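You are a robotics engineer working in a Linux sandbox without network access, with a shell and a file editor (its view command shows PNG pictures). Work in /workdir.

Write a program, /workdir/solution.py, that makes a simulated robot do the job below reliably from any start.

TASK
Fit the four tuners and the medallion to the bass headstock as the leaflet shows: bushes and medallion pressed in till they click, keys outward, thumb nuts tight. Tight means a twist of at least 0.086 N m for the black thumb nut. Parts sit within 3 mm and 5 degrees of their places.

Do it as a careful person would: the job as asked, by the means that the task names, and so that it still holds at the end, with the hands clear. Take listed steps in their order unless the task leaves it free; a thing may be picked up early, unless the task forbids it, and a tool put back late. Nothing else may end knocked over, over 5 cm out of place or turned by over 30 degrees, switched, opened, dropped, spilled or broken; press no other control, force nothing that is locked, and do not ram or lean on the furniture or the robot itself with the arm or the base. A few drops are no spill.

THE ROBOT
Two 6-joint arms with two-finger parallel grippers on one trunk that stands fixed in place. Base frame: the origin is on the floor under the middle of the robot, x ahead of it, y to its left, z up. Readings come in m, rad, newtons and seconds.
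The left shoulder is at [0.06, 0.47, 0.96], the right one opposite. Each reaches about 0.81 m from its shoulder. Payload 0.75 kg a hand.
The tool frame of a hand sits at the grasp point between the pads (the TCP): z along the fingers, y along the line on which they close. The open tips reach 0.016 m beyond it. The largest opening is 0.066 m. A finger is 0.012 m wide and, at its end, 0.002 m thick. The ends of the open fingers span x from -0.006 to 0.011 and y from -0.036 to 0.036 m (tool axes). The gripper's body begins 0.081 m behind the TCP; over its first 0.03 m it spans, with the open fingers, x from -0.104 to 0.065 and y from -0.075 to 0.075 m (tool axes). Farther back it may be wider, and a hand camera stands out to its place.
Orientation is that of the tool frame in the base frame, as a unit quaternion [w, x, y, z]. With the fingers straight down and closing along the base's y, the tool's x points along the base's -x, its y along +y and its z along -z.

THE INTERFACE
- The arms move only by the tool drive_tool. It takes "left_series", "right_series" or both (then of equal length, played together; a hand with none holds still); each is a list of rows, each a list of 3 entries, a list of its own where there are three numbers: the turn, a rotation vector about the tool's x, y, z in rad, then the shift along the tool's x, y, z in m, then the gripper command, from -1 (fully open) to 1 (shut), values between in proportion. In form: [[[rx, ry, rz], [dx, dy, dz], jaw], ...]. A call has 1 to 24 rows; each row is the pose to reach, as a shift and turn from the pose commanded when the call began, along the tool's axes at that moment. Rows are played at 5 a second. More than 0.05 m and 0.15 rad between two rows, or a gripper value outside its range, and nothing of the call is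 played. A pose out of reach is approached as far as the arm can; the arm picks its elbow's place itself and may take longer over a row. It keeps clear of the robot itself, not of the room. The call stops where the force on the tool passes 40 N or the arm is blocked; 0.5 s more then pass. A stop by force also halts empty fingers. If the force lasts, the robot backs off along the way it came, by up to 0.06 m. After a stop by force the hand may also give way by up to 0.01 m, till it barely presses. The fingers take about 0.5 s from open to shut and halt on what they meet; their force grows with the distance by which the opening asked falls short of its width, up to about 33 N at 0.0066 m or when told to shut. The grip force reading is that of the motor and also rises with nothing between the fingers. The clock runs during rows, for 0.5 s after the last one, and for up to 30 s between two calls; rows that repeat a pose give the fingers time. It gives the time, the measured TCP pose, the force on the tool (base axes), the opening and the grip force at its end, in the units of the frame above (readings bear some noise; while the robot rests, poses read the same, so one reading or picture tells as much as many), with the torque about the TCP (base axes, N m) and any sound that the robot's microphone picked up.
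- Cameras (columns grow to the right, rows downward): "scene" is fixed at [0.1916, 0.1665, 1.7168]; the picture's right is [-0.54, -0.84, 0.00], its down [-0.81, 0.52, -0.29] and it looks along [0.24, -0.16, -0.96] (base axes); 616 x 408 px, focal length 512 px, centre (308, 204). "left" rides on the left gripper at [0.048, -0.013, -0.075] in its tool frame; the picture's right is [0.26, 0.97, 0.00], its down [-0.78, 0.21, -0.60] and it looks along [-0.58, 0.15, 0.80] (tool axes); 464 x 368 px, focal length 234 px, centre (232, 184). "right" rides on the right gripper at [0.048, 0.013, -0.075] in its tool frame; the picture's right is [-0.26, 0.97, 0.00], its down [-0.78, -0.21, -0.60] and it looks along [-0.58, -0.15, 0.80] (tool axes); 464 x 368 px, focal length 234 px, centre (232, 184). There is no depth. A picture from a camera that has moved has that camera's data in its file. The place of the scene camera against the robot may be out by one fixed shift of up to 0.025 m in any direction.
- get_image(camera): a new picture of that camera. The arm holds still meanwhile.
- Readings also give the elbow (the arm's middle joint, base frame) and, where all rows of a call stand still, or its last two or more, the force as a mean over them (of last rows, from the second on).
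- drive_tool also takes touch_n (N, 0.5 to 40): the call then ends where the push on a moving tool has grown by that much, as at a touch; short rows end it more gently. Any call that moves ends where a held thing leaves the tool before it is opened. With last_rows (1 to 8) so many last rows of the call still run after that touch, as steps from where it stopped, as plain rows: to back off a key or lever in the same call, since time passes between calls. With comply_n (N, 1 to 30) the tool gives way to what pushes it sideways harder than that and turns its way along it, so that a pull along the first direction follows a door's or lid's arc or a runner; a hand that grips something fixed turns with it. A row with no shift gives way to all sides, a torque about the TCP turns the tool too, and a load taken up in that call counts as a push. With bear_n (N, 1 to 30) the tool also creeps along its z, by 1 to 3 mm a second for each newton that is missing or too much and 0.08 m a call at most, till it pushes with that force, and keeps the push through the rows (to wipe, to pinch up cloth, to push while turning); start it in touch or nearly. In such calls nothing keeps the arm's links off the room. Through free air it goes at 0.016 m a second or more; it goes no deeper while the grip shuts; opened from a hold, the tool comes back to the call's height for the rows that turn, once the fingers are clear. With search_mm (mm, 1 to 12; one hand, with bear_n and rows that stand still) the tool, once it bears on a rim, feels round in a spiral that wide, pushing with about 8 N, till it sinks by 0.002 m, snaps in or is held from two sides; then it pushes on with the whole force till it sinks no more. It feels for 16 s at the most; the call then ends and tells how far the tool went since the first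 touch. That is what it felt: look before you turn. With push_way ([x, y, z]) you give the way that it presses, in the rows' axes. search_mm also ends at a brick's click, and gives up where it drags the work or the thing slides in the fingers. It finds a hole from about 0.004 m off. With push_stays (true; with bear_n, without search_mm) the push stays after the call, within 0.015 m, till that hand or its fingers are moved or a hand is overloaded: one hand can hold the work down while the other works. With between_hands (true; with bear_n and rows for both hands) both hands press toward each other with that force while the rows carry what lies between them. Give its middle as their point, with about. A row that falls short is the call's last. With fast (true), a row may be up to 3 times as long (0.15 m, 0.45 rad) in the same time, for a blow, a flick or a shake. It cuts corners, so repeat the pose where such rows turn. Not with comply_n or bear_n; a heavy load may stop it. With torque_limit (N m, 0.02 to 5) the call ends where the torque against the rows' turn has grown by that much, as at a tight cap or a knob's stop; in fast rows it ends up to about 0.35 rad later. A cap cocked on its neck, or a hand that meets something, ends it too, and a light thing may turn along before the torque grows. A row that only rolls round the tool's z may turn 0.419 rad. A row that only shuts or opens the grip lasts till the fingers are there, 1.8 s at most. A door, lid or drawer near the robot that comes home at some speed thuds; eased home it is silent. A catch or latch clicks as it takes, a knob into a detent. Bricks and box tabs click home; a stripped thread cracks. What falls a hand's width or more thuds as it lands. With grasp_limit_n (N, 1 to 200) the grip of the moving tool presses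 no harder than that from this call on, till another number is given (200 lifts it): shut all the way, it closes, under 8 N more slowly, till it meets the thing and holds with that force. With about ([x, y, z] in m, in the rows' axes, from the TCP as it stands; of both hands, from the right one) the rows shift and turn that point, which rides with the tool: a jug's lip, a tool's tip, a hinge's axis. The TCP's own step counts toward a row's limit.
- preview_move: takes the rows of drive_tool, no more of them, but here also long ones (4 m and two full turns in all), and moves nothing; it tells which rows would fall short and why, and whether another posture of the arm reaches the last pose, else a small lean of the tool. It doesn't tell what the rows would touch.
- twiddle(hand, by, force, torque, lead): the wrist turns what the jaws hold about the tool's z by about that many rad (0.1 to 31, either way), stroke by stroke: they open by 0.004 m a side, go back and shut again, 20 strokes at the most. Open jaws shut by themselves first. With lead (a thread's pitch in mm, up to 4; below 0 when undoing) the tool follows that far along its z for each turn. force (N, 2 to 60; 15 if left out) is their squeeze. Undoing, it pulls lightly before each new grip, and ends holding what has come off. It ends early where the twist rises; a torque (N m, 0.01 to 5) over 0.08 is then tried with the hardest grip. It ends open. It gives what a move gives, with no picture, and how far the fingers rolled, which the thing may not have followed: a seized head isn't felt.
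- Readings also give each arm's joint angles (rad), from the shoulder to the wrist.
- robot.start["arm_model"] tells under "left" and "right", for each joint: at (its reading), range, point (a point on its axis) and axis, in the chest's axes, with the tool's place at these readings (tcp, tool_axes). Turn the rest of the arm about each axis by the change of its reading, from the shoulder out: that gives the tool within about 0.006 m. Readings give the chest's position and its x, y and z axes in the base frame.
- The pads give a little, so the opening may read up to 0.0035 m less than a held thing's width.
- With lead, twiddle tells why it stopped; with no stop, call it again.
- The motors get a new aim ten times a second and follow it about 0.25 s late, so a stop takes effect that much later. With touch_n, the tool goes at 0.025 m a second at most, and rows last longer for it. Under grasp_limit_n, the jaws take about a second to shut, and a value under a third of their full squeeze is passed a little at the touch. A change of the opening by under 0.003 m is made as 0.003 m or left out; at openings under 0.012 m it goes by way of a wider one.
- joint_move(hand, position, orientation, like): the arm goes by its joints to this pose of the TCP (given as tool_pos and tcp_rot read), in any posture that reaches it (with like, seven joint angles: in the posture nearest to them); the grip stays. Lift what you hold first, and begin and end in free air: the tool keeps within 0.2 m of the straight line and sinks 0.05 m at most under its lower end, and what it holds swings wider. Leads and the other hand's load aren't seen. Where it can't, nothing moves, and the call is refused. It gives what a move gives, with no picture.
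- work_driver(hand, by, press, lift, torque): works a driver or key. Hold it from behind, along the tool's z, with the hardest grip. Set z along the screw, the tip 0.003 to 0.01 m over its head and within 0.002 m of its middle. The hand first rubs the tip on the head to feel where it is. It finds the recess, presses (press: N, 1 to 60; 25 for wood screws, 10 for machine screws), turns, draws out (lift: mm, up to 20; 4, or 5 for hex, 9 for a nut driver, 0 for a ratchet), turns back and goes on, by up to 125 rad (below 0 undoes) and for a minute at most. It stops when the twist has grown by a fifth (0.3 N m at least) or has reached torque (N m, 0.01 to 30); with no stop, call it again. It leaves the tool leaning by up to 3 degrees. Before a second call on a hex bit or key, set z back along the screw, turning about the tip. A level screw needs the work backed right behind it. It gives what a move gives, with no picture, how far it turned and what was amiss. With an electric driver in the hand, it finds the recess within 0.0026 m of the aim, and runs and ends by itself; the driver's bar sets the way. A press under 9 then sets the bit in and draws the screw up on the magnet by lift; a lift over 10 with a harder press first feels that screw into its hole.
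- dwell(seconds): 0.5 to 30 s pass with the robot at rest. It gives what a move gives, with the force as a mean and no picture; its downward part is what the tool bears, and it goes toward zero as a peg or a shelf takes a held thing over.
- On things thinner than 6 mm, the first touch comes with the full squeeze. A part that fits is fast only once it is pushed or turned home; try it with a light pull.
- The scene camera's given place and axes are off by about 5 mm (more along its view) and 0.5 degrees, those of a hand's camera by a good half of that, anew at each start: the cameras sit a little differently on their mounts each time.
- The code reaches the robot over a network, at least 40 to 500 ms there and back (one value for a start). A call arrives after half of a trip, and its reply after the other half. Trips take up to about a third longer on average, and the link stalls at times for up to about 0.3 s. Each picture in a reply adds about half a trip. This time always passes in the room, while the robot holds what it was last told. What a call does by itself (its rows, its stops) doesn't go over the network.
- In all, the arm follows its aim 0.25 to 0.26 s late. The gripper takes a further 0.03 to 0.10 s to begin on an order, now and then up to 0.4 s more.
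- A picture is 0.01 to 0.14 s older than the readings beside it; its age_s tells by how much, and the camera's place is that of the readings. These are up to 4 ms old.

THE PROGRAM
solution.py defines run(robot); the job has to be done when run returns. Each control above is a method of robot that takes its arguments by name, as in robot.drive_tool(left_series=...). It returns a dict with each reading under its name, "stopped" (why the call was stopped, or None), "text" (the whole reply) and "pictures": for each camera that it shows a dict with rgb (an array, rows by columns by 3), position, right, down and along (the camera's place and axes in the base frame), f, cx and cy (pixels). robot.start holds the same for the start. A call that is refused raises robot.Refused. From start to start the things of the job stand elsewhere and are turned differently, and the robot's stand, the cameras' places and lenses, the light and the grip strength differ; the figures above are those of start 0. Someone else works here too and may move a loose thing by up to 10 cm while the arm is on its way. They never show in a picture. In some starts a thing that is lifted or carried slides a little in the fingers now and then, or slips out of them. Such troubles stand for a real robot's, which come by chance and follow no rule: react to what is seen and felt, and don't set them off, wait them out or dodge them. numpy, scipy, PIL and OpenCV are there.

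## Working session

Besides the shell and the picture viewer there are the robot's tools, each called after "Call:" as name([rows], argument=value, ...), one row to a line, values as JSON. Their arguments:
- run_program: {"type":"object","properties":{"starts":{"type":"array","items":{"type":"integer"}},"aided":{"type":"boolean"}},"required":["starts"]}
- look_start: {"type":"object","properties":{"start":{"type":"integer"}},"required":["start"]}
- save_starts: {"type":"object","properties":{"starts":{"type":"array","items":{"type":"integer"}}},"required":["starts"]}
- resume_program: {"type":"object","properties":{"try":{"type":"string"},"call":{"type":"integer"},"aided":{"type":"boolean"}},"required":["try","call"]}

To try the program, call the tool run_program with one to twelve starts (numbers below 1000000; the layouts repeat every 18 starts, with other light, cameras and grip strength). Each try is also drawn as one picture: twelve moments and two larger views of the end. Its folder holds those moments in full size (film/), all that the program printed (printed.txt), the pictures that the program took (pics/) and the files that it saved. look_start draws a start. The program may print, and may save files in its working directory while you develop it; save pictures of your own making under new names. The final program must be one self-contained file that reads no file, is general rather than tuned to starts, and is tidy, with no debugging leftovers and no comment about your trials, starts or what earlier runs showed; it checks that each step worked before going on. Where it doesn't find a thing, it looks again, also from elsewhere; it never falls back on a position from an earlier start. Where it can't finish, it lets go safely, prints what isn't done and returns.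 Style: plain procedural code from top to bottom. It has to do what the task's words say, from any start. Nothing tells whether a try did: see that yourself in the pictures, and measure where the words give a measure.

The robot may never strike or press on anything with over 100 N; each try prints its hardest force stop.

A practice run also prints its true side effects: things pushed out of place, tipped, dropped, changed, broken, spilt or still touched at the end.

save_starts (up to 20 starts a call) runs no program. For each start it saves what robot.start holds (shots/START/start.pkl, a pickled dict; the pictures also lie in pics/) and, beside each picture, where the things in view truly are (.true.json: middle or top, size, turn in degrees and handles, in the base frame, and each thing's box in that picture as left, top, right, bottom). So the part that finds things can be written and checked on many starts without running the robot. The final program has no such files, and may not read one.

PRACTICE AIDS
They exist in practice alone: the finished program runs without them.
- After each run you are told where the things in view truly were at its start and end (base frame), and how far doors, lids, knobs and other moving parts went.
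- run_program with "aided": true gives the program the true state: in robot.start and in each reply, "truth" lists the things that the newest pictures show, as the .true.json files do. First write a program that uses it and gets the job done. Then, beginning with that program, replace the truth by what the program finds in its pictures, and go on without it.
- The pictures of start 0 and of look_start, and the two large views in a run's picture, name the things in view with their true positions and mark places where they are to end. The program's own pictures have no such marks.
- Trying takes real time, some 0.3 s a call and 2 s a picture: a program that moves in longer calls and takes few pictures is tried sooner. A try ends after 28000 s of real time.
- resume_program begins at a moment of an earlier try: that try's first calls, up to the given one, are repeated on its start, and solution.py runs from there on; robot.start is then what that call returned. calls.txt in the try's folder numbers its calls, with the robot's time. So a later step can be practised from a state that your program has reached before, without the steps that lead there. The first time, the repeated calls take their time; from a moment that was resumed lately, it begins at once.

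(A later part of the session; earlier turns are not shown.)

```bash
cd /workdir && cat src/f_skill.py
```

```text
# ---------------------------------------------------------------- finding the parts
# A round part's pose is that of the middle of its top. Heights are in mm over the headstock's face.

TOPS = {"bush": -20, "nut": -7.5, "post": 8, "medallion": -22.5, "plate": -42.2}
LENGTHS = {"bush": 13.7, "nut": 19, "post": 49, "medallion": 10.5}
SHAPES = {"bush": np.r_[ring(7.0, DARK), ring(8.3, BRIGHT)],
          "nut": np.r_[ring(2.65, DARK, count=20), ring(8.2, ANY)],
          "post": np.r_[ring(5.05, ANY, count=20), ring(10.9, BRIGHT, count=37)],
          "medallion": np.r_[ring(7.8, DARK), ring(9.4, BRIGHT)],
          "plate": PLATE}
STUDS = HOLES + np.sign(HOLES[:, :1]) * [0, STUD_OFFSET]
SEATS = {"bush": [(*hole, 2.9) for hole in HOLES[[2, 0, 3, 1]]],
         "plate": [(*hole, 1.8) for hole in HOLES],
         "nut": [(*stud, 22) for stud in STUDS[[0, 2, 1, 3]]],
         "post": [(*hole, 11.5) for hole in HOLES[[2, 0, 3, 1]]],
         "medallion": [(*MEDALLION_HOLE, 3.8)]}
PLATE_HAND = "left"
ALL_TURNS = np.arange(-180, 180, 3) * DEG
BENCH_VIEWS = [(x, y, 25) for y in range(-280, 300, 105) for x in (-170, -70, 30, 120) if x < 0 or y > x + 100]
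BENCH_VIEWS += [(190, 210, 50)]
FIXED = np.r_[MM, MM, 0.1 * MM, 0.01 * DEG, 0.01 * DEG, 0.2 * DEG]
AFLOAT = np.r_[3 * MM, 3 * MM, 2 * MM, 0.05 * DEG, 0.05 * DEG, 5 * DEG]
HELD = np.r_[2 * MM, 2 * MM, 1 * MM, 2 * DEG, 2 * DEG, 3 * DEG]


def level(height):
    """The z of a height over the headstock's face."""
    return state["head"][2, 3] + height * MM


def seat_pose(seat, head):
    """The pose that a part should have at a seat; a plate has its key outward."""
    return head @ pose_at(np.array(seat) * MM, rot_z(np.pi * (seat[0] < 0)))


def has_colours(kind, shot, pose):
    """Whether the rings round a pose are in view and coloured like the top of such a part."""
    points = np.array([posed(ring(radius, ANY), pose)[:, 0] for radius in (1.2, 5.5, 7.6, 10.5, 13)])
    pixels = project(shot, camera(shot), points)
    if not sample(clear_view(shot), pixels[:2], cv2.INTER_NEAREST).all():
        return False
    colours = np.median(sample(shot["rgb"], pixels), 1) + 1
    core, face, rim, edge, ground = np.log(colours @ BRIGHT)
    blue = np.log(colours[:, 2] / colours[:, 0])
    enamelled = blue[1] > 0.2 and blue[1] > blue[0] + 0.2 and core > face
    return {"bush": rim > max(face, edge) + 0.05 and not enamelled,
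            "nut": face > core + 0.35 and abs(blue[1]) < 0.35,
            "post": min(core, rim) > ground + 0.05,
            "medallion": enamelled,
            "plate": True}[kind]


def is_loose(kind, shots, pose):
    """Whether some shots show a part at a pose that is not one of its seats."""
    place = spot_on(np.linalg.inv(state["head"]) @ pose)[:2] / MM
    return (norm(np.array(SEATS[kind])[:, :2] - place).min() > 14
            and match(shots, posed(SHAPES[kind], pose)) > (0.5 if kind == "nut" and len(shots) > 1 else 0.6)
            and any(has_colours(kind, shot, pose) for shot in shots))


def find_all(kind, shot, centre, radius):
    """The loose parts of a kind that a shot shows round a place, each with how well it fits."""
    finds = []
    for pose in sweep([shot], SHAPES[kind], centre, radius, ALL_TURNS if kind == "plate" else (0.0,), 8):
        pose = refine([shot], SHAPES[kind], pose)
        on_head = (abs(spot_on(np.linalg.inv(state["head"]) @ pose)[:2]) < [45 * MM, 95 * MM]).all()
        if is_loose(kind, [shot], pose) and not on_head:
            finds.append((match([shot], posed(SHAPES[kind], pose)), pose))
    return finds


def sight(shots, kind, pose, radius, lifts=(0,)):
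    """The pose of a part near a given one, lifted by one of so many mm, that matches some shots best, and how well."""
    shape = SHAPES[kind]
    turns = turn_of(pose) + ALL_TURNS[abs(ALL_TURNS) <= radius * 40 * (kind == "plate")]
    finds = [refine(shots, shape, sweep(shots, shape, spot_on(pose) + UP * lift * MM, radius, turns)[0],
                    AFLOAT if len(shots) > 1 else RESTING) for lift in lifts]
    scores = [match(shots, posed(shape, find)) for find in finds]
    dbg('sight%d' % len(shots), P6(finds[np.argmax(scores)], pose), round(max(scores), 2))
    return finds[np.argmax(scores)], max(scores)


def survey(wanted, start):
    """Looks the bench over, from a place outward, till it has seen the wanted number of each kind of part."""
    finds = {kind: [] for kind in wanted}
    for shift, distance in ((0, 0.22), (50, 0.2)):
        views = [(spot_on(state["head"], x + shift / 2, y + shift, -30), lean * DEG) for x, y, lean in BENCH_VIEWS]
        for target, lean in sorted(views, key=lambda view: (view[0][1] * start[1] < 0, norm(view[0] - start))):
            shot = look_at(HANDS[int(target[1] < 0)], target, distance, lean)
            middle = (camera(shot)[0] + target) / 2
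            for kind in wanted:
                finds[kind] += find_all(kind, shot, np.r_[middle[:2], level(TOPS[kind])], 0.7 * distance)
                parts = state["loose"][kind] = []
                for _, pose in sorted(finds[kind], key=lambda find: -find[0]):
                    if all(norm(spot_on(pose) - spot_on(other)) > 0.015 for other in parts):
                        parts.append(pose)
            if all(len(state["loose"][kind]) >= count for kind, count in wanted.items()):
                dbg('SURVEY', {k: [P6(p, state["head"])[:2].round().astype(int).tolist() for p in state["loose"][k]] for k in wanted})
                return


def lean_for(hand, place):
    return np.arccos(-reaching(hand, place, 18 * DEG, TIP)[2, 2])


def is_by_head(pose):
    return norm((spot_on(pose) - spot_on(state["head"]))[:2]) < 0.115


def rank(pose):
    """Sorts the parts, near ones first; one by the headstock goes as soon as there is a free spot to turn it on."""
    return is_by_head(pose) != bool(state["free spots"]), norm(spot_on(pose) - SHOULDER["left"])


def next_part(kind, seat):
    """Picks a loose part for a seat and takes a close look at it; gives the hand for it and its pose."""
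    count = len(SEATS[kind]) - SEATS[kind].index(seat) if kind == "plate" else 1
    start = spot_on(state["head"])
    for _ in range(5):
        if len(state["loose"][kind]) < count:
            survey({kind: count}, start)
        if len(state["loose"][kind]) < count and kind == "plate":
            seek_tucked_plate(PLATE_HAND)
        if not state["loose"][kind]:
            break
        state["loose"][kind].sort(key=rank)
        pose = state["loose"][kind].pop(0)
        start = spot_on(pose)
        hand = min([PLATE_HAND] if kind == "plate" else HANDS,
                   key=lambda hand: max(lean_for(hand, start), lean_for(hand, spot_on(state["head"], *seat))))
        shots = look_across(hand, spot_on(pose, 20), 0.17) if kind == "plate" else look_across(hand, start, 0.15)
        pose = sight(shots, kind, pose, 0.012, (0,) if kind == "plate" else (0, -5, -10))[0]
        if is_loose(kind, shots, pose) and (kind != "nut" or pose[2, 3] > level(TOPS[kind] - 5.5)):
            return hand, moved(pose, np.r_[UP * np.clip(level(TOPS[kind]) - pose[2, 3], -3 * MM, 3 * MM) / 2, 0, 0, 0])
        dbg('GONE', kind, start)
    raise RuntimeError(f"no loose {kind} is to be seen")


# ---------------------------------------------------------------- handling

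CRUISE = 34
GRIP_DEPTHS = {"bush": 4.9, "nut": 7, "post": 7, "medallion": 4}
PUSHES = {"bush": 6, "nut": 2.5, "post": 3, "medallion": 2.5}
RIMS = {"bush": 0, "nut": STUD_HEIGHT, "post": 2.9, "medallion": 0}
DEPTHS = {"bush": 4.3, "nut": 4.2, "post": 15, "medallion": 3.8}


def tool_pose(hand):
    return pose_at(*tool(hand))


def rise(hand, point=HEEL, pace=0.02):
    """Takes a point of the tool straight up, over all that stands about."""
    here = where(hand, point)
    if here[2] < level(CRUISE - 4):
        slide(hand, point, np.r_[here[:2], level(CRUISE)], pace=pace)


def travel(hand, point, place, axes, **options):
    """Takes a point of the tool to a place, up and over all that stands about."""
    change = inverse(hand, place - axes @ point, axes) - true_joints(hand)
    if norm((place - where(hand, point))[:2]) > 0.02 or abs(change).max() > 0.7:
        rise(hand, point)
        swing(hand, np.r_[place[:2], max(place[2], level(CRUISE))] - axes @ point, axes, **options)
    slide(hand, point, place, axes, 0.016, **options)


def feel_down(hand, point, place, depth, patience, force=1.5, turn=lambda: 0.0):
    """Pecks round a place with a point of the tool till it sinks below it by depth; gives how far it sank."""
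    lowest, misses, axes = -np.inf, 0, tool(hand)[1]
    miss = place - where(hand, point)
    while miss[2] < depth and norm(rotvec(tool(hand)[1] @ axes.T)[:2]) < 5 * DEG:
        if miss[2] > lowest + 0.7 * MM:
            lowest, misses = miss[2], max(misses - 1, 0) * (miss[2] > -MM)
            step, push = -2.5 * MM * UP, 0
        elif misses < patience:
            misses += 1
            radius = 0.35 * MM * np.sqrt(max(misses - 3, 0)) * (miss[2] < 3.6 * MM)
            step, push = rot_z(2.4 * misses)[:, 0] * radius - 0.7 * MM * UP, min(0.7 + misses, force)
        else:
            break
        nudge(hand, point, miss * [1, 1, 0] + step, turn(), push=push)
        miss = place - where(hand, point)
        show('peck', hand, point, place)
    if norm(rotvec(tool(hand)[1] @ axes.T)[:2]) > 3 * DEG: dbg('NOTE tilted', rotvec(tool(hand)[1] @ axes.T) / DEG)
    return miss[2]


def shut(hand):
    state["taken at"] = where(hand, TIP), tool(hand)[1]
    set_gap(hand, 0, grasp_limit_n=200)


def is_holding(hand):
    return state["gap"][hand] == 0 and reading(hand, "finger_gap") > 2 * MM


def check_hold(hand, shot, kind, held):
    """Measures how a thing sits in the fingers."""
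    if not is_holding(hand):
        raise RuntimeError(f"the {kind} is not in the fingers")
    pose = refine([shot], SHAPES[kind], tool_pose(hand) @ held, HELD if kind == "plate" else RESTING, (8, 5, 3, 2, 1.5))
    dbg('hold', P6(pose, tool_pose(hand) @ held), round(match([shot], posed(SHAPES[kind], pose)), 2), 'tilt', round(tilt_of(pose) / DEG, 1), 'gap', shot['gap'], truth(kind, spot_on(pose)))
    return np.linalg.inv(tool_pose(hand)) @ pose


def check_tilt(hand, shot, held):
    """Gives the medallion's pose in the tool frame, anew if a shot shows that it has swung between the pads."""
    pivot, fits = pose_at(-UP * 3.5 * MM), []
    for angle in np.arange(-36, 37, 3) * DEG:
        swung = pose_at(spot_on(held @ pivot), rot_y(angle) @ held[:3, :3]) @ np.linalg.inv(pivot)
        pose = refine([shot], SHAPES["medallion"], tool_pose(hand) @ swung, RESTING, (5, 3, 2, 1.5))
        score = match([shot], posed(SHAPES["medallion"], pose)) - 0.03 * norm(spot_on(pose - tool_pose(hand) @ swung)) / MM
        fits.append((score + 0.03 * (abs(angle) < DEG), np.linalg.inv(tool_pose(hand)) @ pose))
    dbg('tilt', np.argmax([f[0] for f in fits]) * 3 - 36, round(max(f[0] for f in fits), 2), round(fits[12][0], 2))
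    return max(fits, key=lambda fit: fit[0])[1]


def grasp_round(hand, kind, pose, bound_for):
    """Takes a round part by its sides and draws it straight up; gives its pose in the tool frame."""
    lean = max(lean_for(hand, spot_on(pose)), lean_for(hand, bound_for + UP * 5 * MM))
    axes = flipped(hand, spot_on(pose), lean)
    dbg('FETCH', kind, hand, 'lean', round(lean / DEG))
    travel(hand, TIP, spot_on(pose, z=12), axes, gap=0.034)
    pose, score = sight([take(hand)], kind, pose, 0.007)
    if score < 0.45:
        raise RuntimeError(f"the {kind} has been moved")
    goal = spot_on(pose, z=-GRIP_DEPTHS[kind])
    slide(hand, TIP, goal, axes, 0.008)
    settle(hand, TIP, goal, 0.6 * MM, 0.7 * MM)
    show('at', hand, TIP, goal)
    shut(hand)
    held = check_hold(hand, take(hand), kind, np.linalg.inv(tool_pose(hand)) @ pose)
    rise(hand, spot_on(held, z=-LENGTHS[kind]), 0.008)
    show('held', hand, TIP, goal)
    return held


def hover(hand, kind, held, place):
    """Brings a held round part upright, with its foot just over a place."""
    travel(hand, spot_on(held, z=-LENGTHS[kind]), place + UP * 4 * MM, flipped(hand, place, np.arccos(-held[2, 2])))


def take_anew(hand, kind, held, seat):
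    """Stands a part that may have swung between the pads on the headstock's face and takes it again."""
    middle = spot_on(state["head"])
    hover(hand, kind, held, middle)
    feel_down(hand, spot_on(held, z=-LENGTHS[kind]), middle, 0, 2)
    set_gap(hand, 0.028)
    rise(hand)
    return grasp_round(hand, kind, pose_at(middle + UP * LENGTHS[kind] * MM), spot_on(state["head"], *seat))


def mark(kind, seat, proud=0.0):
    """Notes a round part at a seat, so many mm proud of it, as a mark by which the headstock is seen."""
    state["marks"][seat[:2]] = posed(SHAPES[kind], seat_pose(seat, pose_at(UP * proud * MM)))


def head_in(shot, seat):
    """The headstock's pose as a shot shows it, by its holes and parts other than those at a seat."""
    head, marks = state["head"], np.concatenate([shape for place, shape in state["marks"].items() if place != seat[:2]])
    pose = refine([shot], marks, sweep([shot], marks, spot_on(head), 3 * MM, [turn_of(head)])[0], FIXED)
    dbg('head', P6(pose, head), round(match([shot], posed(marks, pose)), 2))
    return pose if match([shot], posed(marks, pose)) > 0.3 else head


def insert(hand, kind, held, seat, rim, depth):
    """Lowers a held round part at a seat by depth past the height of a rim, and lets go."""
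    place, depth = spot_on(state["head"], *seat[:2], rim), depth * MM
    for attempt, share in enumerate((0.85, 0.8, 0.8, 0.75, 0.7, 0.7, 0.6, 0.6, 0.5)):
        try:
            if kind == "post":
                hover(hand, kind, held, place)
                held = check_swing(hand, check_hold(hand, take(hand), kind, held), 0 if attempt else 3.5 * DEG)
            elif kind == "bush" and attempt:
                held = take_anew(hand, kind, held, seat)
            hover(hand, kind, held, place)
            shot = take(hand)
            held, place = check_hold(hand, shot, kind, held), spot_on(head_in(shot, seat), *seat[:2], rim)
            if kind == "post":
                sunk = lower_post(hand, held, place, attempt)
            else:
                sunk = feel_down(hand, spot_on(held, z=-LENGTHS[kind]), place, depth, 10 + 3 * attempt, PUSHES[kind])
            askew = norm((where(hand, spot_on(check_hold(hand, take(hand), kind, held))) - place)[:2])
            dbg('askew %.1f' % (askew / MM))
            if sunk > share * depth and (kind != "bush" or askew < 1.3 * MM / share):
                set_gap(hand, shot["gap"] + 8 * MM)
                return rise(hand)
        except RuntimeError:
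            dbg('MISHAP in insert')
            if not is_holding(hand):
                raise
    raise RuntimeError(f"the {kind} does not go in")


def put_round(kind, seat):
    try:
        hand, pose = next_part(kind, seat)
    except RuntimeError:
        if kind != "nut":
            raise
        hand, held = recover_nut(seat)
    else:
        held = grasp_round(hand, kind, pose, spot_on(state["head"], *seat))
    insert(hand, kind, held, seat, RIMS[kind], DEPTHS[kind])
```

```bash
cd /workdir && cat src/a_kin.py src/b_move.py
```

```text
"""Fits the bushes, tuner plates, thumb nuts, string posts and the medallion to the bass headstock."""
import cv2
import numpy as np
from scipy.interpolate import CubicSpline
from scipy.spatial.transform import Rotation

MM = 0.001
DEG = np.pi / 180
UP = np.array([0.0, 0.0, 1.0])
HANDS = ("left", "right")

# ---------------------------------------------------------------- the arms

SHOULDER = {"left": np.array([0.06, 0.47, 0.96]), "right": np.array([0.06, -0.47, 0.96])}
SIDE = {"left": 1, "right": -1}
JOINT_SIGNS = {"left": np.array([-1, 1, 1, -1, 1, -1]), "right": np.ones(6)}
UPPER_ARM = np.array([0.0595, 0.0, 0.3])
FOREARM = 0.3
HAND_LENGTH = 0.1997
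REACH = 0.592
EASY_REACH = 0.57
STIFFNESS = np.array([300, 230, 200, 60, 70, 20])
FULL_GAP = 0.066

# Points of the tool frame: between the fingertips' middles, their rear corners, the spots
# with which they press when they lean, the pads' ends, and the underside of a leaning hand's body.
TIP = np.array([3.5, 0, 15.8]) * MM
HEEL = np.array([-0.5, 0, 15.8]) * MM
SOLE = np.array([-2.7, 0, 15.2]) * MM
PAD = np.array([3.3, 0, 13]) * MM
HUMP = np.array([-104, 0, -95]) * MM

state = {}


def rot_y(angle):
    c, s = np.cos(angle), np.sin(angle)
    return np.array([[c, 0, s], [0, 1, 0], [-s, 0, c]])


def rot_z(angle):
    c, s = np.cos(angle), np.sin(angle)
    return np.array([[c, -s, 0], [s, c, 0], [0, 0, 1]])


def rot(vector):
    return cv2.Rodrigues(np.array(vector, float))[0]


def rotvec(matrix):
    return Rotation.from_matrix(matrix).as_rotvec()


def norm(vector):
    return np.linalg.norm(vector, axis=-1)


def wrap(angle):
    return (angle + np.pi) % (2 * np.pi) - np.pi


def other_than(hand):
    return HANDS[hand == "left"]


def nearer_hand(place):
    return min(HANDS, key=lambda hand: norm(place - SHOULDER[hand]))


def chain(hand, q):
    """The TCP's place and axes at the joint angles q, and its Jacobian."""
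    frames = [rot_z(q[0])]
    for turn, angle in zip((rot_y, rot_y, rot_z, rot_y, rot_z), q[1:]):
        frames.append(frames[-1] @ turn(angle))
    elbow = SHOULDER[hand] + frames[1] @ UPPER_ARM
    wrist = elbow + frames[2][:, 2] * FOREARM
    place = wrist + frames[5][:, 2] * HAND_LENGTH
    axes = np.array([frame[:, k] for frame, k in zip(frames, (2, 1, 1, 2, 1, 2))])
    pivots = np.array([SHOULDER[hand], SHOULDER[hand], elbow, wrist, wrist, wrist])
    return place, frames[5], np.vstack([np.cross(axes, place - pivots).T, axes.T])


def forward(hand, q):
    return chain(hand, q)[:2]


def wrist_of(hand, place, axes):
    return place - axes[:, 2] * HAND_LENGTH - SHOULDER[hand]


def inverse(hand, place, axes):
    wrist = wrist_of(hand, place, axes)
    upper, crank = norm(UPPER_ARM), np.arctan2(UPPER_ARM[0], UPPER_ARM[2])
    bend = np.arccos(np.clip((wrist @ wrist - upper**2 - FOREARM**2) / (2 * upper * FOREARM), -1, 1))
    waist = np.arctan2(wrist[1], wrist[0])
    lift = (np.arctan2(norm(wrist[:2]), wrist[2]) - crank
            - np.arctan2(FOREARM * np.sin(bend), upper + FOREARM * np.cos(bend)))
    m = (rot_z(waist) @ rot_y(lift + bend + crank)).T @ axes
    return np.array([waist, lift, bend + crank, np.arctan2(m[1, 2], m[0, 2]),
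                     np.arccos(np.clip(m[2, 2], -1, 1)), np.arctan2(m[2, 1], -m[2, 0])])


def bearing(hand, place):
    return np.arctan2(place[1] - SHOULDER[hand][1], place[0] - SHOULDER[hand][0])


def attitude(heading, lean, roll):
    """Tool axes: fingers down, leaning by lean toward heading, rolled about themselves."""
    return rot_z(heading) @ rot_y(np.pi - lean) @ rot_z(roll)


def flipped(hand, place, lean):
    """The working attitude: leaning outward with the camera outermost, where it looks straight down."""
    return attitude(bearing(hand, place) - SIDE[hand] * 16 * DEG, lean, np.pi)


# ---------------------------------------------------------------- moving

def listen(reply):
    """Counts the parts that are heard to click home, less those that pop out."""
    heard = str(reply.get("heard"))
    state["clicks"] += ("snap" in heard or "click" in heard) - ("pop" in heard)
    return reply


def note(reply):
    state["reading"] = listen(reply)


def reading(hand, name):
    return np.array(state["reading"][f"{hand}_{name}"])


def read_joints(hand):
    """The joint angles, refined by the finer reading of the TCP's pose."""
    q = np.delete(reading(hand, "joint angles"), 2) * JOINT_SIGNS[hand]
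    place, axes, jacobian = chain(hand, q)
    read_axes = Rotation.from_quat(np.roll(reading(hand, "tcp_rot"), -1)).as_matrix()
    miss = np.r_[reading(hand, "tool_pos") - place, rotvec(read_axes @ axes.T)]
    weighted = jacobian.T * np.repeat([100, 1], 3)
    return q + np.linalg.solve(weighted @ jacobian + np.eye(6), weighted @ miss)


def true_joints(hand):
    return read_joints(hand) + state["errors"][hand][:6]


def tool(hand):
    """Where the TCP truly is."""
    return forward(hand, true_joints(hand))


def aim(hand):
    """The true joint angles that the arm was last told to take."""
    return inverse(hand, *state["told"][hand]) + state["errors"][hand][:6]


def steer(hand, q, way=0.0, force=np.zeros(3)):
    """The aim that brings the soft joints to q, each coming the given way, while the TCP pushes with force."""
    load = 21.7 * (rot_y(q[1]) @ UPPER_ARM)[0] + 12.9 * FOREARM * np.sin(q[1] + q[2])
    sag = np.array([0, 2.43 * load, 10, 0, -1, 0]) * 1e-3 + state["drift"][hand]
    friction = np.array([2.2, 4.3 + 1.28 * abs(load), 6.5, 2, 2, 1]) * 1e-3
    return q - sag + friction * np.clip(way / 1e-3, -1, 1) + force @ chain(hand, q)[2][:3] / STIFFNESS


def jaw_for(hand):
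    return float(np.clip(1 - 2 * state["gap"][hand] / FULL_GAP, -1, 1))


def reset_aim(hand):
    """Tells the arm to stay where it is, so that its aim is known again; where it may not, it backs off first."""
    robot = state["robot"]
    for _ in range(6):
        place, axes = state["told"][hand] = forward(hand, steer(hand, read_joints(hand)))
        orientation = np.roll(Rotation.from_matrix(axes).as_quat(), 1)
        try:
            return note(robot.joint_move(hand=hand, position=place.tolist(), orientation=orientation.tolist()))
        except robot.Refused:
            shift = (0.01 * UP + 0.02 * (SHOULDER[hand] - place)) @ axes
            note(robot.drive_tool(**{f"{hand}_series": [[[0, 0, 0], shift.tolist(), jaw_for(hand)]]}))
    raise RuntimeError(f"the {hand} arm is stuck")


def stride(hand, a, b, pace):
    """How many rows it takes from one set of joint angles to another."""
    if np.allclose(a[:5], b[:5]):
        return abs(a[5] - b[5]) / 0.4
    (start, frame), (place, axes) = forward(hand, a), forward(hand, b)
    return max(norm(place - start) / pace, norm(rotvec(frame.T @ axes)) / 0.14)


def play(hand, aims, gap=None, **options):
    """Drives the arm through a list of aims; tells why it stopped, if it did."""
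    if gap is not None:
        state["gap"][hand] = gap
    jaw, poses, to_read = jaw_for(hand), [], np.array([aim(hand)] + aims) - state["errors"][hand][:6]
    for a, b in zip(to_read, to_read[1:]):
        poses += [forward(hand, q) for q in np.linspace(a, b, int(stride(hand, a, b, 0.047)) + 2)[1:]]
    for first in range(0, len(poses), 24):
        (start, frame), batch = state["told"][hand], poses[first:first + 24]
        rows = [[rotvec(frame.T @ axes).tolist(), (frame.T @ (place - start)).tolist(), jaw] for place, axes in batch]
        note(state["robot"].drive_tool(**{f"{hand}_series": rows}, **options))
        state["told"][hand] = batch[-1]
        stopped = state["reading"]["stopped"]
        if stopped:
            for either in sorted(HANDS, key=lambda either: either != hand):
                reset_aim(either)
            return stopped
    return None


def follow(hand, path, pace, learning=0.0, push=0.0, **options):
    """Follows path, which gives true joint angles for 0 to 1, in rows no longer than pace, and rests at its end.

    In free air, the share learning of what the joints miss goes into later aims. In touch, it bears down with push.
    """
    count = int(4.2 * max(stride(hand, path(s), path(s + 0.25), pace) for s in (0, 0.25, 0.5, 0.75))) + 1
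    stations = [path(s) for s in np.linspace(0, 1, count + 1)]
    aims = [steer(hand, b, (b - a) * count, -UP * push) for a, b in zip(stations, stations[1:])]
    stopped = play(hand, aims + [aims[-1], steer(hand, stations[-1], 0, -UP * push)], **options)
    if stopped:
        raise RuntimeError(stopped)
    if norm(tool(hand)[0] - forward(hand, stations[-1])[0]) > 0.02:
        reset_aim(hand)
        raise RuntimeError(f"the {hand} hand is not where it was sent")
    lesson = learning * np.clip(true_joints(hand) - stations[-1], -0.006, 0.006)
    state["drift"][hand] = np.clip(state["drift"][hand] + lesson, -0.01, 0.01)


def lowest_tip(hand, q):
    """The height of the lower fingertip at the joint angles q, were the fingers wide open."""
    place, axes = forward(hand, q)
    return (place + axes @ TIP)[2] - abs(axes[2, 1]) * FULL_GAP / 2


def swing(hand, place, axes, **options):
    """Goes to a pose by the joints, in a slight arc, so that the fingers don't dip on the way."""
    start, goal = true_joints(hand), inverse(hand, place, axes)
    first, last = lowest_tip(hand, start), lowest_tip(hand, goal)
    arc = 0.012 * min(abs(goal - start).max(), 1)**2

    def path(s):
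        q = start + (goal - start) * s
        dip = first + (last - first) * s + arc * np.sin(np.pi * s) - lowest_tip(hand, q)
        q[1] += max(dip, 0) / chain(hand, q)[2][2, 1]
        return q

    follow(hand, path, 0.044, 0.15, **options)


def where(hand, point):
    """Where a point of the tool is."""
    place, axes = tool(hand)
    return place + axes @ point


def slide(hand, point, place, axes=None, pace=0.012, **options):
    """Takes a point of the tool to a place in a straight line, while the tool turns to axes."""
    here, now = where(hand, point), tool(hand)[1]
    turn = np.zeros(3) if axes is None else rotvec(axes @ now.T)

    def path(s):
        frame = rot(turn * s) @ now
        return inverse(hand, here + (place - here) * s - frame @ point, frame)

    follow(hand, path, pace, **options)


def nudge(hand, point, shift, turn=0.0, **options):
    """Shifts a point of the tool a little by the shoulder and the wrist alone, which step the finest."""
    q = true_joints(hand)
    _, axes, jacobian = chain(hand, q)
    moves = jacobian[:3] + np.cross(jacobian[3:].T, axes @ point).T
    change, used = np.zeros(6), [1, 3, 4, 5]
    change[used] = np.linalg.solve(np.vstack([moves, jacobian[5]])[:, used], np.r_[shift, turn])
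    change /= max(abs(change).max() / 0.12, 1)
    follow(hand, lambda s: q + change * s, 0.004, **options)


def settle(hand, point, place, within, height, tries=8):
    """Nudges a point of the tool till it is about within a distance of a place and a height of its level."""
    for leeway in np.linspace(1, 1.7, tries):
        miss = place - where(hand, point)
        if norm(miss[:2]) < within * leeway and abs(miss[2]) < height * leeway:
            break
        nudge(hand, point, miss, learning=0.25)


def set_gap(hand, gap, **options):
    play(hand, [aim(hand)], gap, **options)
    return float(reading(hand, "finger_gap"))
```

```bash
cd /workdir && cat src/k_fall.py src/m_job.py
```

```text
# ---------------------------------------------------------------- a nut that has fallen
# Its rest is a pose at the middle of its shoulder, with z up and, if it lies on its side, x toward its foot.

TABLE = -44
RACK = -34
NUT_RADIUS = 8.7
POSTURES = {"lying": rot_y(-np.pi / 2), "upside down": rot_y(np.pi), "upright": np.eye(3)}
SLANT = np.array([1, 0, -1])


def nut_on(rest, posture):
    """The nut's own pose at a rest."""
    return rest @ pose_at(POSTURES[posture][:, 2] * NUT_HEAD * MM, POSTURES[posture])


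def nut_outline(shot, rest, posture):
    """The outline that a nut shows in a shot, in the frame of its rest."""
    eye = np.linalg.solve(nut_on(rest, posture), np.r_[camera(shot)[0], 1])[:3]
    near = eye * [1, 1, 0] / norm(eye[:2])
    across, open_side = np.cross(UP, near), near * np.sign(eye[2])
    top, shoulder = ring(8.2, DARK), ring(8.2, DARK, z=-10)
    foot = ring(5, ANY, z=-LENGTHS["nut"], count=24)
    if posture == "upright":
        edges = [SHAPES["nut"]]
    elif posture == "upside down":
        edges = [foot, ring(2.65, DARK, z=-LENGTHS["nut"], count=16), top[top[:, 1] @ near > 0.3],
                 shoulder[shoulder[:, 1] @ near < 0.3]]
    else:
        edges = [top[top[:, 1] @ open_side < -0.3], foot[foot[:, 1] @ open_side > 0.3],
                 shoulder[abs(shoulder[:, 1] @ open_side - 0.55) < 0.25]]
        for rim, outward in zip(edges, (UP, -UP, -UP)):
            rim[:, 1] = outward
        edges.append([[(side * radius * across - z * UP) * MM, side * across, UP, DARK] for side in (1, -1)
                      for radius, heights in ((NUT_RADIUS, range(1, 10)), (5, range(12, 19))) for z in heights])
    return posed(np.concatenate(edges), nut_on(np.eye(4), posture))


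def is_black_nut(shot, rest, posture):
    """Whether a shot shows a nut's colour at a rest that is off the seats."""
    inside = np.concatenate([ring(radius, ANY, z=z) for radius, z in ((6, -3), (6, -7), (3.5, -14))])
    colours, around = (sample(shot["rgb"], project(shot, camera(shot), shape[None, :, 0]))[0]
                       for shape in (posed(inside, nut_on(rest, posture)), posed(ring(17, ANY), rest)))
    colour, place = np.median(colours, 0), spot_on(np.linalg.inv(state["head"]) @ rest) / MM
    if posture == "lying": dbg('black', colour, np.median(around.max(1)))
    return (np.percentile(colours.max(1), 30) < 0.7 * np.median(around.max(1)) and colour[0] < 1.6 * colour[2] + 5
            and (posture == "lying" or norm(np.array(SEATS["nut"] + SEATS["bush"])[:, :2] - place[:2]).min() > 12))


def fit_fallen(shots, place, grounds):
    """The posture and rest of a nut that some shots show near a place, on one of some grounds, or None."""
    middle, rough, fine = shots[len(shots) // 2], [], []
    pixel = project(middle, camera(middle), place[None])
    for ground in grounds:
        for posture, turn in [("upside down", 0), ("upright", 0)] + [("lying", turn) for turn in ALL_TURNS[::5]]:
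            rest = pose_at(on_level(middle, pixel, level(ground + 9))[0], rot_z(turn))
            shape = nut_outline(middle, rest, posture)
            rest = sweep(shots, shape, spot_on(rest), 8 * MM, [turn])[0]
            rough.append((match(shots, posed(shape, rest)), posture, rest))
    for _, posture, rest in sorted(rough, key=lambda fit: -fit[0])[:4]:
        for _ in range(2):
            rest = refine(shots, nut_outline(middle, rest, posture), rest, AFLOAT if len(shots) > 1 else RESTING)
        fine.append((np.mean([match([shot], posed(nut_outline(shot, rest, posture), rest)) for shot in shots]),
                     posture, rest))
    score, posture, rest = max(fine, key=lambda fit: fit[0])
    if len(shots) > 1: dbg('fallen', round(score, 2), posture, P6(rest), truth('nut', spot_on(rest)))
    return (posture, rest) if score > 0.5 and is_black_nut(middle, rest, posture) else None


def dark_lumps(shot, count):
    """The places on the table where a shot most clearly shows something dark of a nut's size."""
    scale = shot["f"] * MM / (camera(shot)[0][2] - level(TABLE))
    grey = cv2.GaussianBlur(np.log(shot["rgb"].max(2) + 15), (0, 0), 5 * scale)
    xx, yy, xy = (cv2.Sobel(grey, -1, *orders) for orders in ((2, 0), (0, 2), (1, 1)))
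    hollow = (xx + yy - np.hypot(xx - yy, 2 * xy)) * cv2.erode(clear_view(shot), np.ones((9, 9)), borderValue=0)
    rows, columns = np.nonzero((hollow == cv2.dilate(hollow, np.ones((15, 15)))) & (hollow > 0))
    return on_level(shot, np.c_[columns, rows][np.argsort(-hollow[rows, columns])[:count]], level(TABLE + 12))


def find_fallen_nut(targets):
    """Looks at some places in turn till it sees a nut that is off the seats; gives its posture and rest, or None."""
    for target in targets:
        shot = look_at(nearer_hand(target), target, 0.2)
        for place in dark_lumps(shot, 10):
            found = fit_fallen([shot], place, (TABLE + 4, 0))
            if found:
                place = spot_on(found[1])
                found = fit_fallen(look_across(nearer_hand(place), place, 0.16), place, (TABLE, RACK, -14, 0))
            if found:
                return found
    return None


def bare_spot(hand):
    """A rest on the table with nothing round it, where a hand has room to lean over a nut."""
    centre = np.r_[SHOULDER[hand][:2] + [0.35, -0.15 * SIDE[hand]], level(TABLE)]
    shot = look_at(hand, centre, 0.22)
    grid = centre + np.dstack([*np.mgrid[-100:101, -100:101], np.zeros((201, 201))]) * MM
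    pixels = project(shot, camera(shot), grid)
    ground = cv2.GaussianBlur(sample(shot["rgb"], pixels), (0, 0), 1.5)
    is_bare = (abs(edge_directions(ground)) < 0.3) & (sample(clear_view(shot), pixels, cv2.INTER_NEAREST) > 0)
    room = np.minimum(cv2.distanceTransform(is_bare.astype(np.uint8), cv2.DIST_L2, 3), 35) * MM
    place = grid.reshape(-1, 3)[np.argmax(room - 0.25 * norm(grid - centre))]
    dbg('stage', place * 1e3, room.max())
    return pose_at(place + UP * NUT_RADIUS * MM, rot_z(bearing(hand, place) - SIDE[hand] * 50 * DEG))


def lying_grip(along, fingers, side=1):
    """The tool's pose on a lying nut: across it at some mm along it or, at 0, on its two ends."""
    fingers = fingers * [along != 0, 1, 1] / norm(fingers * [along != 0, 1, 1])
    closing = side * (np.cross([1, 0, 0], fingers) if along else np.array([1, 0, 0]))
    axes = np.c_[np.cross(closing, fingers), closing, fingers] / [norm(closing), norm(closing), 1]
    return pose_at(np.array([along, 0, -1]) * MM - axes @ PAD, axes)


def ways_to_shift(hand, posture, rest, stage):
    """Ways to lay a fallen nut on its side at a stage: the width that is taken, and the tool's poses here and there."""
    ways, outward = [], bearing(hand, spot_on(rest))
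    for heading, lean in ((0, 22), (outward, 3), (-SIDE[hand] * np.pi / 2, 25), (outward, 25), (outward, 38)):
        axes = attitude(heading, lean * DEG, np.pi)
        fingers = axes[:, 2] @ rest[:3, :3]
        if posture == "lying":
            ways += [[(width, rest @ lying_grip(along, fingers, side), stage @ lying_grip(along, fingers * [1, 0, 1], side))
                      for side in (1, -1)] for along, width in ((-5, 16.4), (0, 19), (5, 10))]
        elif lean > 20:
            ways.append([(10, pose_at(spot_on(rest, z=5.5) - axes @ PAD, axes), stage @ lying_grip(-5, SLANT))])

    def effort(way):
        return max(strain(hand, way[1]), strain(hand, way[2]))

    return [way for way in (min(choice, key=effort) for choice in ways) if effort(way) < 0]


def creep_down(hand, pose, **options):
    """Lowers the pads to a pose of the tool in short steps; tells whether nothing was in the way."""
    goal, axes = spot_on(pose, *PAD / MM), pose[:3, :3]
    path = np.linspace(np.r_[goal[:2], level(CRUISE + 6)], goal, 14)
    travel(hand, PAD, path[0], axes, **options)
    settle(hand, PAD, path[0], MM, MM, 3)
    for place in path[1:]:
        slide(hand, PAD, place, axes, 0.008, learning=0.1)
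        show('creep', hand, PAD, place)
        if norm(where(hand, PAD) - place) > 5 * MM:
            return False
    return True


def take_fallen(hand, width, pose):
    """Tries to take a fallen nut where it is so many mm wide, and rises; tells whether it is held."""
    call_in(hand)
    is_held = creep_down(hand, pose, gap=(width + 9) * MM)
    if is_held:
        settle(hand, PAD, spot_on(pose, *PAD / MM), MM, 0.8 * MM, 4)
        shut(hand)
        is_held = abs(reading(hand, "finger_gap") - width * MM) < 3 * MM
        dbg('NOTE took', width, reading(hand, "finger_gap"))
    if not is_held:
        set_gap(hand, (width + 9) * MM)
    rise(hand, pace=0.008)
    return is_held


def shift_nut(hand, posture, rest, stage, failures):
    """Tries to lay a fallen nut on its side at a stage, in a new way after each failure; tells whether it has."""
    ways = ways_to_shift(hand, posture, rest, stage)
    if not ways:
        raise RuntimeError("a nut has fallen out of reach")
    width, here, there = ways[failures % len(ways)]
    dbg('SHIFT', hand, posture, failures, len(ways), width, here[:3, 2])
    if not take_fallen(hand, width, here):
        return False
    creep_down(hand, pose_at(UP * 8 * MM) @ there)
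    feel_down(hand, PAD, spot_on(there, *PAD / MM), 2 * MM, 1)
    set_gap(hand, (width + 5) * MM)
    set_gap(hand, (width + 9) * MM)
    peek(hand, 'nut', spot_on(stage))
    rise(hand, pace=0.008)
    return True


def clear_headstock():
    """Takes a nut that has fallen on the headstock off it."""
    for failures in range(6):
        found = find_fallen_nut([spot_on(state["head"], y=y) for y in (30, -50)])
        if found is None or found[1][2, 3] < level(0):
            return
        hand = nearer_hand(spot_on(found[1]))
        shift_nut(hand, *found, bare_spot(hand), failures)


def recover_nut(seat):
    """Takes up a fallen nut so that it can be held upright; gives the hand and the nut's pose in the tool frame.

    A nut that lies ready at the stage is taken at a slant of 45 degrees: half a roll of the hand then stands it up.
    """
    views = [spot_on(state["head"], x, y, -30) for x, y, _ in BENCH_VIEWS]
    place, stages, failures = spot_on(state["head"], -130, -150, -30), {}, 0
    for _ in range(14):
        found = find_fallen_nut([place] + sorted(views, key=lambda view: norm(view - place)))
        if found is None:
            raise RuntimeError("no loose nut is to be seen")
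        posture, rest = found
        place, hand = spot_on(rest), nearer_hand(spot_on(rest))
        if posture == "upright":
            return hand, grasp_round(hand, "nut", nut_on(rest, posture), spot_on(state["head"], *seat))
        stage = stages[hand] = stages[hand] if hand in stages else bare_spot(hand)
        if posture == "lying" and norm(place - spot_on(stage)) < 0.025 and rest[:3, 0] @ stage[:3, 0] > 0.9:
            if take_fallen(hand, 16.4, rest @ lying_grip(-5, SLANT)):
                return hand, np.linalg.inv(lying_grip(-5, SLANT)) @ nut_on(np.eye(4), posture)
        elif shift_nut(hand, posture, rest, stage, failures):
            place, failures = spot_on(stage), 0
        else:
            failures += 1
    raise RuntimeError("a fallen nut could not be taken up")


# ---------------------------------------------------------------- the job

LEAST_SCORES = {"bush": 0.72, "plate": 0.58, "nut": 0.48, "post": 0.4, "medallion": 0.5}
MOST_PROUD = {"bush": 3, "plate": 1.8, "nut": 8.5, "post": 4.5, "medallion": 3}


def find_placed(kind, seat):
    """Looks at a seat; gives the pose of the part there against the pose that it should have, or None."""
    target = spot_on(seat_pose(seat, state["head"]), 15 * (kind == "plate"))
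    shots = look_across(state["at work"], target + UP * max(level(8) - target[2], 0), 0.135)
    goal = seat_pose(seat, head_in(shots[1], seat))
    pose, score = sight(shots, kind, goal, (15 if kind == "plate" else 3) * MM, range(0, 25 if kind == "post" else 10, 3))
    if kind == "post":
        score = 1 - sight(shots, "bush", pose_at(spot_on(goal, z=RIMS[kind] - seat[2])), 1.5 * MM)[1]
    dbg('placed', round(score, 2), truth(kind, spot_on(goal, 23 * (kind == 'plate'))))
    return np.linalg.inv(goal) @ pose if score > LEAST_SCORES[kind] else None


def square_up(seat):
    """Shuts the fingers gently on what stands askew at a seat, from a new side if it can; tells if anything is there."""
    place, point = spot_on(state["head"], *seat[:2], max(seat[2] - 3, 3.3)), (TIP + HEEL) / 2
    hand = min(HANDS, key=lambda hand: (max(lean_for(hand, place), 34 * DEG), hand == state["at work"]))
    look_at(hand, place, 0.15)
    travel(hand, point, place + UP * 2 * MM, flipped(hand, place, lean_for(hand, place)), gap=0.028)
    settle(hand, point, place, 0.6 * MM, 0.6 * MM)
    is_there = set_gap(hand, 0, grasp_limit_n=8) > 10 * MM
    dbg('NOTE square', is_there)
    set_gap(hand, 0.028, grasp_limit_n=200)
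    rise(hand)
    return is_there


def is_seated(kind, seat):
    """Whether a part is at a seat; one that lies askew or has stuck there is set right first."""
    for _ in range(3):
        offset = find_placed(kind, seat)
        if offset is None and kind in ("plate", "post"):
            return False
        if offset is not None and (norm(offset[:2, 3]) < 1.7 * MM and offset[2, 3] < MOST_PROUD[kind] * MM
                                   and (kind != "plate" or abs(turn_of(offset)) < 4 * DEG)):
            break
        dbg('NOTE askew')
        if kind == "plate":
            call_in(PLATE_HAND)
            pose = seat_pose(seat, state["head"]) @ offset
            lay_plate(PLATE_HAND, seat, grasp_plate(PLATE_HAND, pose, final_plate_grip(PLATE_HAND, seat)))
        elif kind == "post":
            press_top(state["at work"], spot_on(seat_pose(seat, state["head"]) @ offset), (5, 9))
        elif not square_up(seat):
            return False
    return True


def let_go():
    """Frees the working hand; what it still carries goes back to where it was taken."""
    hand, taken = state["at work"], state.pop("taken at", None)
    if taken and is_holding(hand):
        place, axes = taken
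        slide(hand, TIP, np.r_[where(hand, TIP)[:2], level(CRUISE + 50)])
        travel(hand, TIP, np.r_[place[:2], level(CRUISE + 50)], axes)
        slide(hand, TIP, place, axes)
    if state["gap"][hand] == 0:
        set_gap(hand, reading(hand, "finger_gap") + 10 * MM)
    rise(hand)


def fit(kind, seat, is_empty=True):
    """Brings a part to a seat and makes it fast; after a mishap it looks how things stand and goes on from there.

    Tells whether the part is known to be fast, as one that stands at its seat but never clicks is not.
    """
    clicks, presses = state["clicks"] + (kind == "medallion"), 0
    for _ in range(14):
        try:
            let_go()
            if is_empty or not is_seated(kind, seat):
                is_empty, state["turned"] = False, 0.0
                (put_plate if kind == "plate" else put_round)(kind, seat)
                continue
            if kind in ("post", "medallion") and state["clicks"] < clicks:
                presses += 1
                press_home(seat)
            if screw_down(seat) if kind == "nut" else kind in ("bush", "plate") or state["clicks"] >= clicks:
                return True
            if presses >= 6:
                return False
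        except RuntimeError as mishap:
            print(f"Trouble with a {kind}: {mishap}")
            dbg('MISHAP', mishap)
    raise RuntimeError(f"a {kind} could not be fitted")


def persist(step, *arguments):
    """Does a step, and does it again after a mishap."""
    for tries_left in (2, 1, 0):
        try:
            return step(*arguments)
        except RuntimeError:
            dbg('MISHAP in persist')
            if not tries_left:
                raise


def withdraw():
    """Lets go and takes the working hand clear of the bench."""
    if "head" in state:
        let_go()
    call_in(other_than(state["at work"]))


def begin(robot):
    state.clear()
    state.update({"robot": robot, "reading": robot.start, "clicks": 0, "at work": HANDS[0], "told": {}, "side slack": {},
                  "gap": dict.fromkeys(HANDS, FULL_GAP),
                  "errors": {hand: np.zeros(12) for hand in HANDS}, "drift": {hand: np.zeros(6) for hand in HANDS},
                  "loose": {kind: [] for kind in SEATS}, "marks": dict(HOLE_RINGS), "free spots": [], "failed grasps": []})


def run(robot):
    begin(robot)
    to_do = [(kind, seat) for kind in SEATS for seat in SEATS[kind]]
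    try:
        for hand in HANDS:
            reset_aim(hand)
        for hand in HANDS:
            persist(park, hand)
        persist(find_headstock)
        checkpoint('survey')
        persist(survey, {kind: len(SEATS[kind]) for kind in LENGTHS}, SHOULDER["right"])
        while to_do:
            kind, seat = to_do[0]
            checkpoint(kind)
            if kind == "nut":
                fit("plate", min(SEATS["plate"], key=lambda hole: norm(np.subtract(hole, seat))), is_empty=False)
            if not fit(kind, seat):
                print(f"A {kind} stands at its seat, but was not heard to click.")
            if kind != "plate":
                mark(kind, seat, PROUD * (kind == "bush"))
            if seat == SEATS["bush"][-1]:
                checkpoint('punch')
                press_bushes()
            to_do.pop(0)
        print("All parts are at their seats.")
        dbg('DONE')
    except (RuntimeError, robot.Refused) as mishap:
        print(f"Stopped: {mishap}. Not fitted: {', '.join(kind for kind, _ in to_do)}.")
        dbg('GAVE UP', mishap)
    try:
        persist(withdraw)
    except (RuntimeError, robot.Refused) as mishap:
        print(f"A hand could not be taken clear: {mishap}.")
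```

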